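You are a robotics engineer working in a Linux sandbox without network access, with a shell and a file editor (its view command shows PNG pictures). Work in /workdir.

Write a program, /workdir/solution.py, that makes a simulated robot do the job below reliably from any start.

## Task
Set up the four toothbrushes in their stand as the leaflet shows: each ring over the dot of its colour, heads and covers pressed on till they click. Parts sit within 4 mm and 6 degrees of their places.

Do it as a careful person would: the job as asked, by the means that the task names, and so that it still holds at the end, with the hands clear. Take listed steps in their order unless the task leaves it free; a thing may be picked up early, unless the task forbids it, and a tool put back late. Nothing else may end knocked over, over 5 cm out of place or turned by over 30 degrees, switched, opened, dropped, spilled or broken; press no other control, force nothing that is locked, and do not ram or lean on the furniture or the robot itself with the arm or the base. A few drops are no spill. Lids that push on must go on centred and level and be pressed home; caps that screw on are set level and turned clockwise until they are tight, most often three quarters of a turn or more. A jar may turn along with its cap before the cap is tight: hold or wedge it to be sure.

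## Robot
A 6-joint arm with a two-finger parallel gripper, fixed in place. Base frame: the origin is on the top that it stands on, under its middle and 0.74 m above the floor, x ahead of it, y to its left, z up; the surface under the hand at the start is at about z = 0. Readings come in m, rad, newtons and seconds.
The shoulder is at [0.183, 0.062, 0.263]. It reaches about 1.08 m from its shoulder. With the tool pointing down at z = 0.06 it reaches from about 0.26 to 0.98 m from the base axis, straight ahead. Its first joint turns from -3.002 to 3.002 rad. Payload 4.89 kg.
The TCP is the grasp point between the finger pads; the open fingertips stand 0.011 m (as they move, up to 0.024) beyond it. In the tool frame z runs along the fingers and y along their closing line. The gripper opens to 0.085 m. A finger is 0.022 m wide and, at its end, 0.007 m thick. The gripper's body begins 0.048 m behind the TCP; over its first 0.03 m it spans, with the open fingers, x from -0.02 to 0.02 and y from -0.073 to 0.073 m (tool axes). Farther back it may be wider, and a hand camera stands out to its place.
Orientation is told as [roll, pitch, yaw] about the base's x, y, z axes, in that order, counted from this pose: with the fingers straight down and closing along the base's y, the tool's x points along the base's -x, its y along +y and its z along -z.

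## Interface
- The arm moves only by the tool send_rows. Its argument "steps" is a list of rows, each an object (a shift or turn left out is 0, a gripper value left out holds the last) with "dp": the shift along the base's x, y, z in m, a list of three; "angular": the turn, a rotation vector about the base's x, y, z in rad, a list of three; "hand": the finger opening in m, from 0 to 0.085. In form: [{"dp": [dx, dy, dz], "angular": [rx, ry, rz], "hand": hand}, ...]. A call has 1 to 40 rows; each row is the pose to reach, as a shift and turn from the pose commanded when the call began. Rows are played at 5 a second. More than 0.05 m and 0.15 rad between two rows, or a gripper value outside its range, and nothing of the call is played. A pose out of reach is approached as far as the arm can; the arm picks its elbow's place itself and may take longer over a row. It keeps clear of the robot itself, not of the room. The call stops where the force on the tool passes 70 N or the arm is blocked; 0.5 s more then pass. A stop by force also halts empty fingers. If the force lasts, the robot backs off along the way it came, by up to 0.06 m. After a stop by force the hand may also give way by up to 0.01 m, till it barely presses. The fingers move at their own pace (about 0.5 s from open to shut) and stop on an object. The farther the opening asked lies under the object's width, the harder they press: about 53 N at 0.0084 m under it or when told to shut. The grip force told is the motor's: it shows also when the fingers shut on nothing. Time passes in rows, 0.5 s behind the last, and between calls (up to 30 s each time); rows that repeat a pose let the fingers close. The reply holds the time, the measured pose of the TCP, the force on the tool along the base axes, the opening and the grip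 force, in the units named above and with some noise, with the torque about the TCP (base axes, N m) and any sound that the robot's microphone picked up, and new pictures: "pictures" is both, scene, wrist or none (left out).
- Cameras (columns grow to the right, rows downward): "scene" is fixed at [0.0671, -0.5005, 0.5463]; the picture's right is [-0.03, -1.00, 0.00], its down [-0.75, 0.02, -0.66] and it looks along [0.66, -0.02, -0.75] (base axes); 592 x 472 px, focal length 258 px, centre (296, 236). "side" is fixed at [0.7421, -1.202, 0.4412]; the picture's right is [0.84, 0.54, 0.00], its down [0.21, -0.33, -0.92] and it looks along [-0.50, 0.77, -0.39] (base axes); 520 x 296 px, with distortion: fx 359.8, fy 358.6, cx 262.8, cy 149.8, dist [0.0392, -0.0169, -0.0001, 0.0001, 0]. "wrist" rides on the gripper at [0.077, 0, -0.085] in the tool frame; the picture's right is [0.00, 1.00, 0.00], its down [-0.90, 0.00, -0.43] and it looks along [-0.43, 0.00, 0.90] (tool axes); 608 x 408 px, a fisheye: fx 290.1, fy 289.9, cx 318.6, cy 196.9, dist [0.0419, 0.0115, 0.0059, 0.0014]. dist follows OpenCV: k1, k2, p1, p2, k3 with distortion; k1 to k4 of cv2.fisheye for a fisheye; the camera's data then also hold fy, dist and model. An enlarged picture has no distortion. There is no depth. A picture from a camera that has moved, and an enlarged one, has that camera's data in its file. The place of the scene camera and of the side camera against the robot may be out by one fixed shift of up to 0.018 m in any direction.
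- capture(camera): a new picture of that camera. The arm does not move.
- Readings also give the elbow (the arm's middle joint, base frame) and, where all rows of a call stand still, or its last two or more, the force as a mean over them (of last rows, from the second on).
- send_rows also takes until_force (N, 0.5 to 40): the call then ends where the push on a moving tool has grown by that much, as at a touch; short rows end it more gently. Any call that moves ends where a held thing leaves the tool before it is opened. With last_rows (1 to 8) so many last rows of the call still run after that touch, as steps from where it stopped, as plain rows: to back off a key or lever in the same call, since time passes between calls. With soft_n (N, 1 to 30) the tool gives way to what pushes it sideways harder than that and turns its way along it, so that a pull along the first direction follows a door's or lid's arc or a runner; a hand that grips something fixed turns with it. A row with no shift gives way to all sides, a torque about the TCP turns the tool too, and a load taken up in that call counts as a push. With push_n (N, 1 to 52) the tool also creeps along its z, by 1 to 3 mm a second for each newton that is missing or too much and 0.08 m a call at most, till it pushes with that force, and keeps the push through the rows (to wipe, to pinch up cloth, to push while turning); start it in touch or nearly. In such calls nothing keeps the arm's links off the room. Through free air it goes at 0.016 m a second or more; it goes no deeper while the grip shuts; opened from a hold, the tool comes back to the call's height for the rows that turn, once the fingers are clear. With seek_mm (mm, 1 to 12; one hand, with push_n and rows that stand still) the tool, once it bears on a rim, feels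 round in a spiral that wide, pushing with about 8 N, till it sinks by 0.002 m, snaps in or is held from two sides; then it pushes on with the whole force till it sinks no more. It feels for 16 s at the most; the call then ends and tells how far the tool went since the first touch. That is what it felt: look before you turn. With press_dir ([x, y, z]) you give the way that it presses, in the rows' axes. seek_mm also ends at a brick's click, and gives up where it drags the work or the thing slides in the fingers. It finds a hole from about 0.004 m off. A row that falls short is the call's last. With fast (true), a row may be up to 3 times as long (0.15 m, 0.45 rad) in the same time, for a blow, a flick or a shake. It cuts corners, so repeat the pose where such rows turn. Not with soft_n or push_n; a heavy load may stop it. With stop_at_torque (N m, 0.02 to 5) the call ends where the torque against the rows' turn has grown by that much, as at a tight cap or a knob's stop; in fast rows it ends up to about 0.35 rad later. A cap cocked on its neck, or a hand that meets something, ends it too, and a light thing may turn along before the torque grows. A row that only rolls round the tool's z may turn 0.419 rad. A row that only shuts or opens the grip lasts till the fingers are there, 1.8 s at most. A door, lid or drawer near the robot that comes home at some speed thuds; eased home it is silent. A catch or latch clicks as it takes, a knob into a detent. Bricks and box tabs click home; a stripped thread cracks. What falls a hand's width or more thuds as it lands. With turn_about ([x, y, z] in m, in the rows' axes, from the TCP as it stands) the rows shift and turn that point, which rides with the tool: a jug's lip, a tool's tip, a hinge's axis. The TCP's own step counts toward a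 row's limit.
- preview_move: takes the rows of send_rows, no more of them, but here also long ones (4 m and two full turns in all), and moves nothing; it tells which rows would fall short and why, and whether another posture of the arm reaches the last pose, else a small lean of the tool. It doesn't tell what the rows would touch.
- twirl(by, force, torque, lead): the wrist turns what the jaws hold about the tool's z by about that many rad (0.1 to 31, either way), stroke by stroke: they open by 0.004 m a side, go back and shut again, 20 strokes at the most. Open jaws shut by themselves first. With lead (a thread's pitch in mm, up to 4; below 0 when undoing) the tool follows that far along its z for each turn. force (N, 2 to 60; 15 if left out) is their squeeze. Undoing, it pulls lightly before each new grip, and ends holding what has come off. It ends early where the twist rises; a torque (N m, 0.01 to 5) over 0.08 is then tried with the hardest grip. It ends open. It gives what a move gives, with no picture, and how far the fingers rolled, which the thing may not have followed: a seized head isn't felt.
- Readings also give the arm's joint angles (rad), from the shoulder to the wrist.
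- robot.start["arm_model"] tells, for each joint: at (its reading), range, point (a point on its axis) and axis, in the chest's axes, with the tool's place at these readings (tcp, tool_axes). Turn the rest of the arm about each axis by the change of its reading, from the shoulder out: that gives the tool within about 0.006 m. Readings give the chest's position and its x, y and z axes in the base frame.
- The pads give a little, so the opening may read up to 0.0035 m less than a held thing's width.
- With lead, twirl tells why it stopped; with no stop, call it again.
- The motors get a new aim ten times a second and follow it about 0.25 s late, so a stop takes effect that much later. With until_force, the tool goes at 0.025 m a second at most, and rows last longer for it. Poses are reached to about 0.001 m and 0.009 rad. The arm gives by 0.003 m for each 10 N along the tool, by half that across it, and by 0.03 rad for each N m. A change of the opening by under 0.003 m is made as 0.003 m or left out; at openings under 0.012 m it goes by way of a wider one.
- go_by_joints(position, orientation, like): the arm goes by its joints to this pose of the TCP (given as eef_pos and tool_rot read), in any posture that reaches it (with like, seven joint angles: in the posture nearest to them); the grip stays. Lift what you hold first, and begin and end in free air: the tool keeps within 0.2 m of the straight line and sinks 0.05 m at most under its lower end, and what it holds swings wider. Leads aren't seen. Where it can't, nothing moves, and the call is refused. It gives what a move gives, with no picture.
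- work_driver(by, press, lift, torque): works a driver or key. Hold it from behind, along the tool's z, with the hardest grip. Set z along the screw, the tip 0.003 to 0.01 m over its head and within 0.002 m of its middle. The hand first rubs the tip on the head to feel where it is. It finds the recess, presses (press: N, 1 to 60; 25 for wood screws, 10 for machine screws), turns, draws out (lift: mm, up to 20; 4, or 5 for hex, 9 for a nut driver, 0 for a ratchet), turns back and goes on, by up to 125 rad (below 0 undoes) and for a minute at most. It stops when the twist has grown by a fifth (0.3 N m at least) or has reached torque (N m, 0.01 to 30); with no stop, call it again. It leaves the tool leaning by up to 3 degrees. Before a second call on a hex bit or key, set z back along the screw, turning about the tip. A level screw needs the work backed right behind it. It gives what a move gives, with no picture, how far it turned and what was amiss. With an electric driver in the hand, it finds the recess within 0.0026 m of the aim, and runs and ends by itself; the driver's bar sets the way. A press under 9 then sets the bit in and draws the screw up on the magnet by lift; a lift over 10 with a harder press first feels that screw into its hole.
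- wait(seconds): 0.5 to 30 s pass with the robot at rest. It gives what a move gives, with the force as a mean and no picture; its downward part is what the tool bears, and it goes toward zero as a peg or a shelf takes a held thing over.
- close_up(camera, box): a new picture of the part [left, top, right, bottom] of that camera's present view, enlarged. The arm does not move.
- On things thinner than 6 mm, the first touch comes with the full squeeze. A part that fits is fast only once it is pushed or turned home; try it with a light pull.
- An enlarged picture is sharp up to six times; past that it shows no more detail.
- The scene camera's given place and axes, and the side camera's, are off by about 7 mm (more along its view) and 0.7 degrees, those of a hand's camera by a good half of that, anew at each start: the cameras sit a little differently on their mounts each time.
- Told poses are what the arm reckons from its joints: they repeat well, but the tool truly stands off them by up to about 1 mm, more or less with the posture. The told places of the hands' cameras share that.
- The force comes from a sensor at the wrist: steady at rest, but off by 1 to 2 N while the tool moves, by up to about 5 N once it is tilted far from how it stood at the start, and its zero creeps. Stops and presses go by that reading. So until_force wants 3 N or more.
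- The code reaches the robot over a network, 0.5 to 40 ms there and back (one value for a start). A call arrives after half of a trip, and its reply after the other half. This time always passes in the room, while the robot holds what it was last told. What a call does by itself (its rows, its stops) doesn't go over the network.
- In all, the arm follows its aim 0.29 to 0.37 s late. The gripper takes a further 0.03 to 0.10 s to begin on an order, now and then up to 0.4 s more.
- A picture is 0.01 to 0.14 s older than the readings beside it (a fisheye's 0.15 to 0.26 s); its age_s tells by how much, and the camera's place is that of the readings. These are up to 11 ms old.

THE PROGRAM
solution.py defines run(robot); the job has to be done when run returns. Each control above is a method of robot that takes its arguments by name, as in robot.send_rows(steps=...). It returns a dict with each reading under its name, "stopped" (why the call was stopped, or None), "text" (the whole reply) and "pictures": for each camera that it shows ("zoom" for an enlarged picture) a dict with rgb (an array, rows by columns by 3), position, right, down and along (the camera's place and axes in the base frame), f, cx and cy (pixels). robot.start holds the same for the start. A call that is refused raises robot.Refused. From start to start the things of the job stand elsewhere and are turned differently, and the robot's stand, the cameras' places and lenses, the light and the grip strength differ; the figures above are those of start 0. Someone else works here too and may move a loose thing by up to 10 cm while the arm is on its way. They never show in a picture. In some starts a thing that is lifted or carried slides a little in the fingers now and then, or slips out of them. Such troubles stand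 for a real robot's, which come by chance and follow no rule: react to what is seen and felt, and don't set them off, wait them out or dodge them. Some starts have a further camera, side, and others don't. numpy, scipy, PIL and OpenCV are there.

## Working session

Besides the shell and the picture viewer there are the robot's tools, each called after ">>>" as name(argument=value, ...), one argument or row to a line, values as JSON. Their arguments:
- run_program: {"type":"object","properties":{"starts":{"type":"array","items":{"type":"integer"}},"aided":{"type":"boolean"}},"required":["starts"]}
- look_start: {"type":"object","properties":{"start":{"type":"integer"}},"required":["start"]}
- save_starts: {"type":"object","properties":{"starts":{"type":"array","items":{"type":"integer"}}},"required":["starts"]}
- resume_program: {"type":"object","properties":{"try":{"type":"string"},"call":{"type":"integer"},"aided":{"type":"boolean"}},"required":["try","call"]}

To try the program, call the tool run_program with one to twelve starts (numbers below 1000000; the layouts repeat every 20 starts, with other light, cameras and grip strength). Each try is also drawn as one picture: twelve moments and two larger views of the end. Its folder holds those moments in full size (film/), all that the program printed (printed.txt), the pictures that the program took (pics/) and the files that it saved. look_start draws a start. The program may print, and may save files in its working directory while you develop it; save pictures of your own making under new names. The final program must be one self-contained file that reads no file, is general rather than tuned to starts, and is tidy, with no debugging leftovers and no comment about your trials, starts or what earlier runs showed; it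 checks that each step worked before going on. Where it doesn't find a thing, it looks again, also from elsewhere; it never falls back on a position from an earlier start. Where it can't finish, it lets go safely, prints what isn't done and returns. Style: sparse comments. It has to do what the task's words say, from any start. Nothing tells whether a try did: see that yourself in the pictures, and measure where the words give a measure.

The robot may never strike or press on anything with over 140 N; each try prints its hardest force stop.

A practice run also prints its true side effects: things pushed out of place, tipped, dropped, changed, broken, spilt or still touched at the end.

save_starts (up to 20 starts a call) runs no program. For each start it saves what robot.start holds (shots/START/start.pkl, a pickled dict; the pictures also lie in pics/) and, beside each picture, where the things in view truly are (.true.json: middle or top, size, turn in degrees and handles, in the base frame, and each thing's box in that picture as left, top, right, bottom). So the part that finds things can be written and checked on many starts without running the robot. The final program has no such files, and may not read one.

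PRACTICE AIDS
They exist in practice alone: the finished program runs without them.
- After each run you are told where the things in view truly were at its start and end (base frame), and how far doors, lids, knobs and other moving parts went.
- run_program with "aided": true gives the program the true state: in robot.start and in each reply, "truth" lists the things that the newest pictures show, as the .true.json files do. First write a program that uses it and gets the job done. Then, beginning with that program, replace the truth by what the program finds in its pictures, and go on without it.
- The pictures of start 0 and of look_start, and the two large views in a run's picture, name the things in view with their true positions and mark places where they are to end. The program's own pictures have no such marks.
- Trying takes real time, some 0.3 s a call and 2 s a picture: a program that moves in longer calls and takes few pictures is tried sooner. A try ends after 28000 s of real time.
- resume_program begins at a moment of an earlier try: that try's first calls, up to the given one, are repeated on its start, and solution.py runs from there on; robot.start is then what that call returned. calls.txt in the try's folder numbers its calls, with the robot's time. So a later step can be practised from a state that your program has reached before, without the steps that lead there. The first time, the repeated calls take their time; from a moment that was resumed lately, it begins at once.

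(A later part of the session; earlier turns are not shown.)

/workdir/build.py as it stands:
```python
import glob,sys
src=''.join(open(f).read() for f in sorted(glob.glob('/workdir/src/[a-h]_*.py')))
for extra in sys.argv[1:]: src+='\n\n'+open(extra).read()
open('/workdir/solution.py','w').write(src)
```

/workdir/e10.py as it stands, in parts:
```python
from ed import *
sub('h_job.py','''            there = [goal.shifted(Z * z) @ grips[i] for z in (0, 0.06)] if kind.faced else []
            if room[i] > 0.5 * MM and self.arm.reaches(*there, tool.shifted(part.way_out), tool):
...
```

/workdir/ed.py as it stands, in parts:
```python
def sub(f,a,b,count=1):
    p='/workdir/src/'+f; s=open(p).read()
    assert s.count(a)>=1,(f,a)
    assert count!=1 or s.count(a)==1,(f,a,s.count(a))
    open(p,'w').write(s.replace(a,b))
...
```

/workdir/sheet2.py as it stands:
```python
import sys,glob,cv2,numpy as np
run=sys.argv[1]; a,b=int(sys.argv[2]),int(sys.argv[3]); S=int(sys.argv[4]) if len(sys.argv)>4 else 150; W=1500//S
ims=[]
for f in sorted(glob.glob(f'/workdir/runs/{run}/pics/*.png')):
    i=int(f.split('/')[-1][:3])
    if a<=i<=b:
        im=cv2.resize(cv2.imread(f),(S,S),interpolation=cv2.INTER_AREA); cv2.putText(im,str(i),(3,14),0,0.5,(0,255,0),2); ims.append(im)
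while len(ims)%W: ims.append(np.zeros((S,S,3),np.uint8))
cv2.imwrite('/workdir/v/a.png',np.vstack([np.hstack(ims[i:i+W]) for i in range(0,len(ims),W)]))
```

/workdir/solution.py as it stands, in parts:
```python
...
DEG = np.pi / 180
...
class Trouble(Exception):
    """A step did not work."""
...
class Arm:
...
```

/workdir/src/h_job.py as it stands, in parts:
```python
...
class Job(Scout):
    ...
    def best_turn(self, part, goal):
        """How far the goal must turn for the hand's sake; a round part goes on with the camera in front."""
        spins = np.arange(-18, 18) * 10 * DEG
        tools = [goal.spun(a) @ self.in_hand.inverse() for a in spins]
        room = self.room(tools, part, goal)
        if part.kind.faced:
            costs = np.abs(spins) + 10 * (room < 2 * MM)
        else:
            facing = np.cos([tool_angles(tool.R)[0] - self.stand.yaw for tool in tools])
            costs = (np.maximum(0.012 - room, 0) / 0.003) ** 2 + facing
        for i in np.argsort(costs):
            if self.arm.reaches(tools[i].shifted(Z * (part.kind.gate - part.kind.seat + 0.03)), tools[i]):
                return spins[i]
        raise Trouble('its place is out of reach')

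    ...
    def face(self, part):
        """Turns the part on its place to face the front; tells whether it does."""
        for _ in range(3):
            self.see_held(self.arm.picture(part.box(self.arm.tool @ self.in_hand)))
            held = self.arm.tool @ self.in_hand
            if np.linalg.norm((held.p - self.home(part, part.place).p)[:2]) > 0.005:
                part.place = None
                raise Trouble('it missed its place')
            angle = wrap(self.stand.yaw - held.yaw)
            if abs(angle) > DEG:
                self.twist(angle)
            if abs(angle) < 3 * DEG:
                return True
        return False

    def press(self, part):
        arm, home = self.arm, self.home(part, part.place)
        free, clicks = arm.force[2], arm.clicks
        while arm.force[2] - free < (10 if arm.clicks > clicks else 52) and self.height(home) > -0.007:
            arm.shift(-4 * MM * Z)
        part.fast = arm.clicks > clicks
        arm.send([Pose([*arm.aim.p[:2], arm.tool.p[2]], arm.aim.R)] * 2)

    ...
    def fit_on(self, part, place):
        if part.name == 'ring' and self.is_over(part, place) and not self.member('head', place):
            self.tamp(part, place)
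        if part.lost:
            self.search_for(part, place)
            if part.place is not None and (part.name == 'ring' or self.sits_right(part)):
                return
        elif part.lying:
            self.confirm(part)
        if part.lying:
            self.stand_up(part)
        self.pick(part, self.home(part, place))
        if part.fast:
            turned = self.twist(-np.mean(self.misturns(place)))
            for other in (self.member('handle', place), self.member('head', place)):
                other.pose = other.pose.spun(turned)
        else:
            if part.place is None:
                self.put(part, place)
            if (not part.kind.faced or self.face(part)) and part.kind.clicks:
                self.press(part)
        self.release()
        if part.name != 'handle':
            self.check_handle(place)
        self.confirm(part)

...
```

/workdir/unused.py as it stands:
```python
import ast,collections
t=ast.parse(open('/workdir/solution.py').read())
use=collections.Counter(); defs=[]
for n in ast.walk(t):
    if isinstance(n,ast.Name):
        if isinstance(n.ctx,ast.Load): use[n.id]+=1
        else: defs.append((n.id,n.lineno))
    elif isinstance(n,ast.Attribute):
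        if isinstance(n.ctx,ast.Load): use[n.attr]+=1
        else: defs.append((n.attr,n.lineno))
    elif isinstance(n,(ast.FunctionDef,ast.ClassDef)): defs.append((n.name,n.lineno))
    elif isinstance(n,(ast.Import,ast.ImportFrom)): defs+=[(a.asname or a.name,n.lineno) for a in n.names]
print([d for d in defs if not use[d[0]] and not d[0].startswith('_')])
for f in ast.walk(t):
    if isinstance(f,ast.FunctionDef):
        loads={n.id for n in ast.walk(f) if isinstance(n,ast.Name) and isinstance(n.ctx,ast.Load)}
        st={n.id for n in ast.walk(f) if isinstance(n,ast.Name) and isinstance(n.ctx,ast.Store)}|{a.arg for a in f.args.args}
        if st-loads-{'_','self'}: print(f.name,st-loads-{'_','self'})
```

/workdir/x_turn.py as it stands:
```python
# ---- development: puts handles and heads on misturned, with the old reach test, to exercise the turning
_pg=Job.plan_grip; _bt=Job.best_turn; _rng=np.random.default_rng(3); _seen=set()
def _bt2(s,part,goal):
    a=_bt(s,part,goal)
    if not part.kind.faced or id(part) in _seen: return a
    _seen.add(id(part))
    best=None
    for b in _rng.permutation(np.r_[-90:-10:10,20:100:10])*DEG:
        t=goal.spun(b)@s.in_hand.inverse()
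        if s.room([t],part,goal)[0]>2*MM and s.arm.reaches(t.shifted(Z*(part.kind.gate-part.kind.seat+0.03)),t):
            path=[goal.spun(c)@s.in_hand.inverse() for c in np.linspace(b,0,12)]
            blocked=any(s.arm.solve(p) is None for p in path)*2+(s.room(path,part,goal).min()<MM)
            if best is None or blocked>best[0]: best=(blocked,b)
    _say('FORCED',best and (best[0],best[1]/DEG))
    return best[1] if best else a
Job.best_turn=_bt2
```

```bash
cd /workdir && awk '$1>=230 && $1<=249' runs/069_start2/trace.txt | grep -v " fit " | cut -c1-170 | head -70; echo; awk '$1>=299 && $1<=320' runs/069_start435/trace.txt | grep -v " fit " | cut -c1-170 | head -60; python3 sheet2.py 069_start2 232 252 250
```

```text
230      . 6 rows [ 372.9 -299.6  107.9] F [ 0.6 -0.1 -0.3] w 12.9  
230      > carry head 0
230       > best_turn head
230        = 0.0000
230       FORCED (np.int64(2), np.float64(-90.0))
231       . 20 rows [ 255.7 -536.8  210.2] F [ 1.1  0.2 -0.2] w 12.9  
232       . 6 rows [ 238.5 -572.4  214.7] F [0.6 0.  0.3] w 12.9  
233       picture 72
233       > see_held 
233        = 0.0013
233       > see_target head 0 
233        = [-0.7 -0.7  0. ]
233       = [ 238.1 -572.6  134.7] yaw 176.1 tilt 0.0
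233      > enter head
234       . 3 rows [ 237.4 -573.3  189. ] F [0.5 0.3 0.6] w 12.9  
235       . 2 rows [ 237.4 -573.3  188.9] F [ 0.6 -0.1  0.8] w 12.9  
236       . 2 rows [ 237.1 -573.4  183.6] F [0.3 0.  0.6] w 12.9  
237       . 2 rows [ 237.1 -573.3  181.9] F [0.6 0.3 2.2] w 12.9  
237       = True
237     > face head
238      picture 73
238      > see_held 
238       = 0.0004
238      > twist 1.5689
239       . 8 rows [ 237.2 -573.3  181.7] F [0.6 0.  2.3] w 12.9  
239       = 0.6870
240      picture 74
240      > see_held 
240       = 0.0003
240      > twist 0.8809
240       = 0.0000
241      picture 75
241      > see_held 
241       = 0.0002
241      > twist 0.8833
241       = 0.0000
241      = False
241     > release
242      NEW sonic brush head [ 235. -576.  183.] -55.0 6
242      . 3 rows [ 237.1 -573.2  181.6] F [ 0.2 -0.4  0.1] w 24.2  
243      . 5 rows [ 237.2 -573.   252.6] F [0.7 0.1 0.4] w 24.2  
243     > check_handle 0
243      > locate handle None
244       picture 76
244       button -94.7 err -0.7
244       = True
244     > confirm head
244      > locate head
245       picture 77
245       = False
245      > locate head 2.4120
246       . 21 rows [ 240.6 -576.2  281.5] F [ 0.6 -0.3 -0.3] w 85.0  
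247       . 23 rows [ 244.2 -579.5  308.7] F [0.5 0.3 0.3] w 85.0  
248       picture 78
248       = False
248      ! Trouble('it is not where it was')
248     ! Trouble('it is not where it was')
248    > recover head 0 it is not where it was
248     > review
249      . 23 rows [ 334.5 -578.1  269.7] F [ 0.4 -0.2  0.7] w 85.0  

299      . 6 rows [ 318.4 -303.8  108.3] F [-0.3  0.4  0.9] w 13.2  
299      > carry head 0
299       > best_turn head
299        = 0.0000
299       FORCED (np.int64(2), np.float64(-40.0))
300       . 20 rows [ 277.4 -426.4  184. ] F [-0.3  0.4  1.2] w 13.2  
301       . 11 rows [ 261.1 -474.8  214.9] F [-0.3  0.4  1.3] w 13.2  
302       picture 94
302       > see_held 
302        = 0.0007
302       > see_target head 0 
302        = [-0.   0.9  0. ]
302       = [ 260.7 -473.4  134.3] yaw -150.1 tilt 0.0
302      > enter head
303       . 3 rows [ 260.4 -473.3  188.8] F [-0.2  0.   1.6] w 12.9  
304       . 2 rows [ 261.7 -473.7  188.8] F [ 0.  -0.1  1.1] w 12.9  
305       . 2 rows [ 260.7 -473.3  188.5] F [-0.2  0.1  1.2] w 12.9  
306       . 2 rows [ 260.4 -473.2  189.5] F [-0.6 -0.2  1.4] w 12.9  
307       . 2 rows [ 260.6 -473.3  184.1] F [-0.8  0.3  1.6] w 12.9  
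308       . 2 rows [ 260.6 -473.4  181.8] F [-0.5 -0.1  3.9] w 12.9  
308       = True
308     > face head
309      picture 95
309      > see_held 
309       = 0.0002
309      > twist 0.6995
310       . 3 rows [ 260.7 -473.3  181.7] F [-0.1  0.2  3.9] w 12.9  
310       = 0.2030
311      picture 96
311      > see_held 
311       = 0.0005
311      > twist 0.4992
311       = 0.0000
312      picture 97
312      > see_held 
312       = 0.0001
312      > twist 0.4987
312       = 0.0000
312      = False
312     > release
313      NEW sonic brush head [ 258. -476.  183.] -50.0 6
313      . 3 rows [ 260.7 -473.2  181.7] F [-0.4 -0.2  1.2] w 24.1  
314      . 5 rows [ 260.8 -472.9  252.9] F [-0.3 -0.2  0.8] w 24.1  
314     > check_handle 0
314      > locate handle None
315       picture 98
315       button -110.8 err 0.2
315       = True
315     > confirm head
315      > locate head
316       picture 99
316       = False
316      > locate head 2.5150
317       . 21 rows [ 264.6 -476.1  280.9] F [-0.6 -0.3  0.8] w 85.1  
318       . 23 rows [ 268.3 -478.8  308.2] F [-0.8 -0.4  0.7] w 85.1  
319       picture 100
319       = False
319      ! Trouble('it is not where it was')
319     ! Trouble('it is not where it was')
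319    > recover head 0 it is not where it was
```

View /workdir/v/a.png

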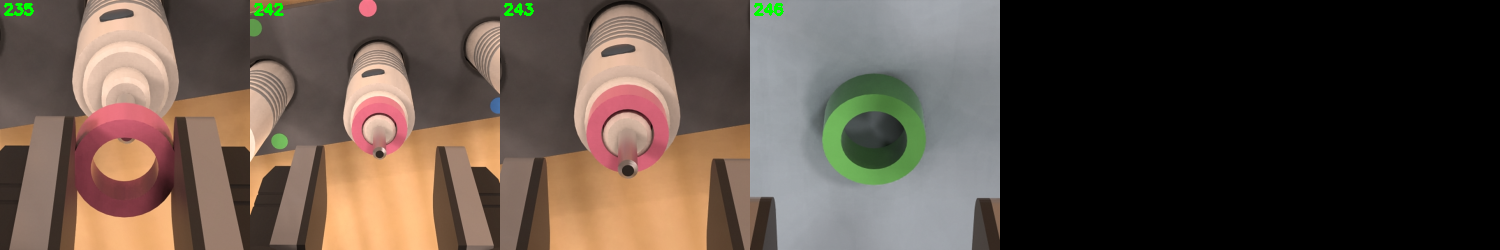

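```bash
cd /workdir && cat > e11.py <<'E'
from ed import *
sub('h_job.py','''        """Turns the part on its place to face the front; tells whether it does."""''',
'''        """Turns the part on its place to face the front. Short of that, a handle can be gripped anew
        where it stands, but a head would topple if let go and has to come off again."""''')
sub('h_job.py','''            if abs(angle) < 3 * DEG:
                return True
        return False
''','''            if abs(angle) < 3 * DEG:
                return
        if part.name == 'head':
            part.place = None
            raise Trouble('it could not be turned to the front')
''')
sub('h_job.py','''            if (not part.kind.faced or self.face(part)) and part.kind.clicks:
                self.press(part)
''','''            if part.kind.faced:
                self.face(part)
            if part.kind.clicks:
                self.press(part)
''')
E
python3 e11.py && sed -i 's/if not part.kind.faced or id(part) in _seen: return a/if part.name!="head" or id(part) in _seen or len(_seen)>=2: return a/' x_turn.py && cat > x_limit.py <<'E'
# ---- development: real time limit
_t0=_tm.time(); _snd=Arm.send
class _Late(BaseException): pass
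def _send(s,*a,**k):
    if _tm.time()-_t0>1500: raise _Late()
    return _snd(s,*a,**k)
Arm.send=_send
_run2=run
def run(robot):
    try: _run2(robot)
    except _Late: print('time limit')
E
python3 build.py dbg.py x_turn.py x_limit.py && python3 -c "import solution"
```

```text
(no output)
```

>>> run_program(
  starts=[435,2,7],
  aided=true,
)

```text
start 435: the program ran to its end; ended at 750 s after 453 calls; force stops 0; side effects: none; picture: runs/070_start435/film.png
truly, at the start (base frame, m): toothbrush stand middle [0.345, -0.506, 0.018], turned -20.0 degrees; toothbrush handle middle [0.228, -0.841, 0.078], turned 77.0 degrees; blue marker ring middle [0.353, -0.743, 0.008], turned 51.0 degrees; toothbrush handle middle [0.241, -0.783, 0.078], turned 77.0 degrees; pink marker ring middle [0.302, -0.858, 0.008], turned 77.0 degrees; toothbrush handle middle [0.254, -0.724, 0.078], turned 77.0 degrees; green marker ring middle [0.342, -0.683, 0.008], turned 77.0 degrees; toothbrush handle middle [0.268, -0.666, 0.078], turned 77.0 degrees; orange marker ring middle [0.359, -0.824, 0.004], turned -17.0 degrees; sonic brush head middle [0.319, -0.305, 0.037], turned 85.0 degrees; travel cover middle [0.242, -0.298, 0.047], turned 85.0 degrees; sonic brush head middle [0.324, -0.245, 0.037], turned 85.0 degrees; travel cover middle [0.248, -0.238, 0.047], turned 85.0 degrees; sonic brush head middle [0.329, -0.185, 0.037], turned 85.0 degrees; travel cover middle [0.253, -0.178, 0.047], turned 85.0 degrees; sonic brush head middle [0.335, -0.125, 0.037], turned 85.0 degrees
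truly, at the end (base frame, m): toothbrush stand middle [0.345, -0.506, 0.018], turned -20.0 degrees; toothbrush handle middle [0.374, -0.517, 0.082], turned -20.0 degrees; blue marker ring middle [0.261, -0.476, 0.13], turned 1.0 degrees; toothbrush handle middle [0.43, -0.537, 0.082], turned -21.0 degrees; pink marker ring middle [0.318, -0.495, 0.13], turned -19.0 degrees; toothbrush handle middle [0.318, -0.495, 0.082], turned -20.0 degrees; green marker ring middle [0.374, -0.517, 0.13], turned -14.0 degrees; toothbrush handle middle [0.261, -0.475, 0.082], turned -19.0 degrees; orange marker ring middle [0.43, -0.537, 0.13], turned -87.0 degrees; sonic brush head middle [0.261, -0.476, 0.168], turned -20.0 degrees; travel cover middle [0.261, -0.475, 0.163], turned -101.0 degrees; sonic brush head middle [0.318, -0.496, 0.168], turned -20.0 degrees; travel cover middle [0.318, -0.495, 0.163], turned -21.0 degrees; sonic brush head middle [0.43, -0.538, 0.168], turned -20.0 degrees; travel cover middle [0.43, -0.537, 0.163], turned 11.0 degrees; sonic brush head middle [0.373, -0.517, 0.168], turned -21.0 degrees
real 922 s, cpu 47 s, pictures 105

start 2: the program ran to its end; ended at 784 s after 451 calls; force stops 0; side effects: none; picture: runs/070_start2/film.png
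truly, at the start (base frame, m): toothbrush stand middle [0.328, -0.578, 0.018], turned -4.0 degrees; toothbrush handle middle [0.297, -0.88, 0.078], turned 90.0 degrees; blue marker ring middle [0.393, -0.742, 0.008], turned 119.0 degrees; toothbrush handle middle [0.297, -0.82, 0.078], turned 90.0 degrees; pink marker ring middle [0.373, -0.88, 0.008], turned 90.0 degrees; toothbrush handle middle [0.297, -0.76, 0.078], turned 90.0 degrees; green marker ring middle [0.373, -0.7, 0.008], turned 90.0 degrees; toothbrush handle middle [0.297, -0.7, 0.078], turned 90.0 degrees; orange marker ring middle [0.373, -0.82, 0.008], turned 90.0 degrees; sonic brush head middle [0.374, -0.3, 0.037], turned 90.0 degrees; travel cover middle [0.297, -0.3, 0.047], turned 90.0 degrees; sonic brush head middle [0.374, -0.24, 0.037], turned 90.0 degrees; travel cover middle [0.297, -0.24, 0.047], turned 90.0 degrees; sonic brush head middle [0.374, -0.18, 0.037], turned 90.0 degrees; travel cover middle [0.297, -0.18, 0.047], turned 90.0 degrees; sonic brush head middle [0.374, -0.12, 0.037], turned 90.0 degrees
truly, at the end (base frame, m): toothbrush stand middle [0.328, -0.578, 0.018], turned -4.0 degrees; toothbrush handle middle [0.358, -0.579, 0.082], turned -3.0 degrees; blue marker ring middle [0.239, -0.571, 0.13], turned 15.0 degrees; toothbrush handle middle [0.299, -0.576, 0.082], turned -4.0 degrees; pink marker ring middle [0.299, -0.576, 0.13], turned 50.0 degrees; toothbrush handle middle [0.418, -0.583, 0.082], turned -4.0 degrees; green marker ring middle [0.358, -0.58, 0.13], turned 6.0 degrees; toothbrush handle middle [0.238, -0.571, 0.082], turned -5.0 degrees; orange marker ring middle [0.418, -0.583, 0.13], turned 6.0 degrees; sonic brush head middle [0.238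, -0.572, 0.168], turned -3.0 degrees; travel cover middle [0.238, -0.571, 0.163], turned -84.0 degrees; sonic brush head middle [0.418, -0.584, 0.168], turned -4.0 degrees; travel cover middle [0.418, -0.583, 0.163], turned -14.0 degrees; sonic brush head middle [0.299, -0.577, 0.168], turned -4.0 degrees; travel cover middle [0.299, -0.576, 0.163], turned -95.0 degrees; sonic brush head middle [0.358, -0.58, 0.168], turned -4.0 degrees
real 961 s, cpu 45 s, pictures 105

start 7: the program ran to its end; ended at 743 s after 460 calls; force stops 0; side effects: none; picture: runs/070_start7/film.png
truly, at the start (base frame, m): toothbrush stand middle [0.356, -0.527, 0.018], turned 50.0 degrees; toothbrush handle middle [0.297, -0.93, 0.078], turned 90.0 degrees; blue marker ring middle [0.354, -0.869, 0.008], turned -48.0 degrees; toothbrush handle middle [0.297, -0.87, 0.078], turned 90.0 degrees; pink marker ring middle [0.373, -0.93, 0.008], turned 90.0 degrees; toothbrush handle middle [0.297, -0.81, 0.078], turned 90.0 degrees; green marker ring middle [0.373, -0.75, 0.008], turned 90.0 degrees; toothbrush handle middle [0.297, -0.75, 0.078], turned 90.0 degrees; orange marker ring middle [0.445, -0.79, 0.004], turned -145.0 degrees; sonic brush head middle [0.374, -0.35, 0.037], turned 90.0 degrees; travel cover middle [0.297, -0.35, 0.047], turned 90.0 degrees; sonic brush head middle [0.374, -0.29, 0.037], turned 90.0 degrees; travel cover middle [0.297, -0.29, 0.047], turned 90.0 degrees; sonic brush head middle [0.374, -0.23, 0.037], turned 90.0 degrees; travel cover middle [0.297, -0.23, 0.047], turned 90.0 degrees; sonic brush head middle [0.374, -0.17, 0.037], turned 90.0 degrees
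truly, at the end (base frame, m): toothbrush stand middle [0.356, -0.527, 0.018], turned 50.0 degrees; toothbrush handle middle [0.298, -0.596, 0.082], turned 49.0 degrees; blue marker ring middle [0.297, -0.596, 0.13], turned -140.0 degrees; toothbrush handle middle [0.336, -0.55, 0.082], turned 50.0 degrees; pink marker ring middle [0.336, -0.549, 0.13], turned 44.0 degrees; toothbrush handle middle [0.375, -0.504, 0.082], turned 48.0 degrees; green marker ring middle [0.374, -0.505, 0.13], turned 60.0 degrees; toothbrush handle middle [0.414, -0.459, 0.082], turned 49.0 degrees; orange marker ring middle [0.414, -0.459, 0.13], turned -155.0 degrees; sonic brush head middle [0.414, -0.459, 0.168], turned 50.0 degrees; travel cover middle [0.414, -0.459, 0.163], turned 39.0 degrees; sonic brush head middle [0.375, -0.505, 0.168], turned 49.0 degrees; travel cover middle [0.375, -0.504, 0.163], turned -46.0 degrees; sonic brush head middle [0.337, -0.55, 0.168], turned 49.0 degrees; travel cover middle [0.336, -0.55, 0.163], turned 180.0 degrees; sonic brush head middle [0.298, -0.597, 0.168], turned 49.0 degrees
real 948 s, cpu 49 s, pictures 107
```

```bash
cd /workdir && python3 summ.py 070 | cut -c1-200 && grep -h FORCED runs/070_start*/trace.txt && python3 build.py && awk 'length>120' solution.py && python3 unused.py; diff solution.py solution_v9_plain.py; rm -rf src_v10; cp -r src src_v10; cp solution.py solution_v10_plain.py; md5sum solution.py
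```

```text
== 070_start2
179 [head 0] Trouble('it could not be turned to the front')
241 [head 3] Trouble('it could not be turned to the front')
   head 0: fit_on×2 carry×2 enter×2 twist×3 review×1 park×1
   head 3: fit_on×2 carry×2 enter×2 twist×3 review×1 park×1
== 070_start7
181 [head 3] Trouble('it could not be turned to the front')
243 [head 2] Trouble('it could not be turned to the front')
   head 3: fit_on×2 carry×2 enter×2 twist×3 review×1 park×1
   head 2: fit_on×2 carry×2 enter×2 twist×3 review×1 park×1
== 070_start435
179 [head 0] Trouble('it could not be turned to the front')
237 [head 1] Trouble('it could not be turned to the front')
   head 0: fit_on×2 carry×2 enter×2 twist×3 review×1 park×1
   head 1: fit_on×2 carry×2 enter×2 twist×3 review×1 park×1
168       FORCED (np.int64(2), np.float64(-80.0))
228       FORCED (np.int64(2), np.float64(-40.0))
169       FORCED (np.int64(2), np.float64(-80.0))
228       FORCED (np.int64(2), np.float64(90.0))
170       FORCED (np.int64(2), np.float64(-80.0))
233       FORCED (np.int64(2), np.float64(-90.0))
[('run', 1983)]
933c933
<         """What speaks against a grip near those in which the hand met something or could not turn."""
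---
>         """What speaks against a grip near those in which the hand met something."""
1469,1470c1469,1470
<         room, there = self.room([part.pose @ grip for grip in grips], part, part.pose), []
<         if kind.faced:  # at the goal, the wrist must be free to turn either way
---
>         room = self.room([part.pose @ grip for grip in grips], part, part.pose)
>         if kind.faced:
1472d1471
<             there = [goal.spun(-7 * DEG), goal.spun(7 * DEG), goal.shifted(0.06 * Z)]
1475,1476c1474,1475
<             if room[i] > 0.5 * MM and self.arm.reaches(*(pose @ grips[i] for pose in there),
<                                                        tool.shifted(part.way_out), tool):
---
>             there = [goal.shifted(Z * z) @ grips[i] for z in (0, 0.06)] if kind.faced else []
>             if room[i] > 0.5 * MM and self.arm.reaches(*there, tool.shifted(part.way_out), tool):
1806,1807d1804
<         else:
<             part.bumps.append(self.arm.tool)
1811,1812c1808
<         """Turns the part on its place to face the front. Short of that, a handle can be gripped anew
<         where it stands, but a head would topple if let go and has to come off again."""
---
>         """Turns the part on its place to face the front; tells whether it does."""
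1823,1826c1819,1820
<                 return
<         if part.name == 'head':
<             part.place = None
<             raise Trouble('it could not be turned to the front')
---
>                 return True
>         return False
1905,1907c1899
<             if part.kind.faced:
<                 self.face(part)
<             if part.kind.clicks:
---
>             if (not part.kind.faced or self.face(part)) and part.kind.clicks:
afe049248fa4d654e30faa7a339fe17d  solution.py
```

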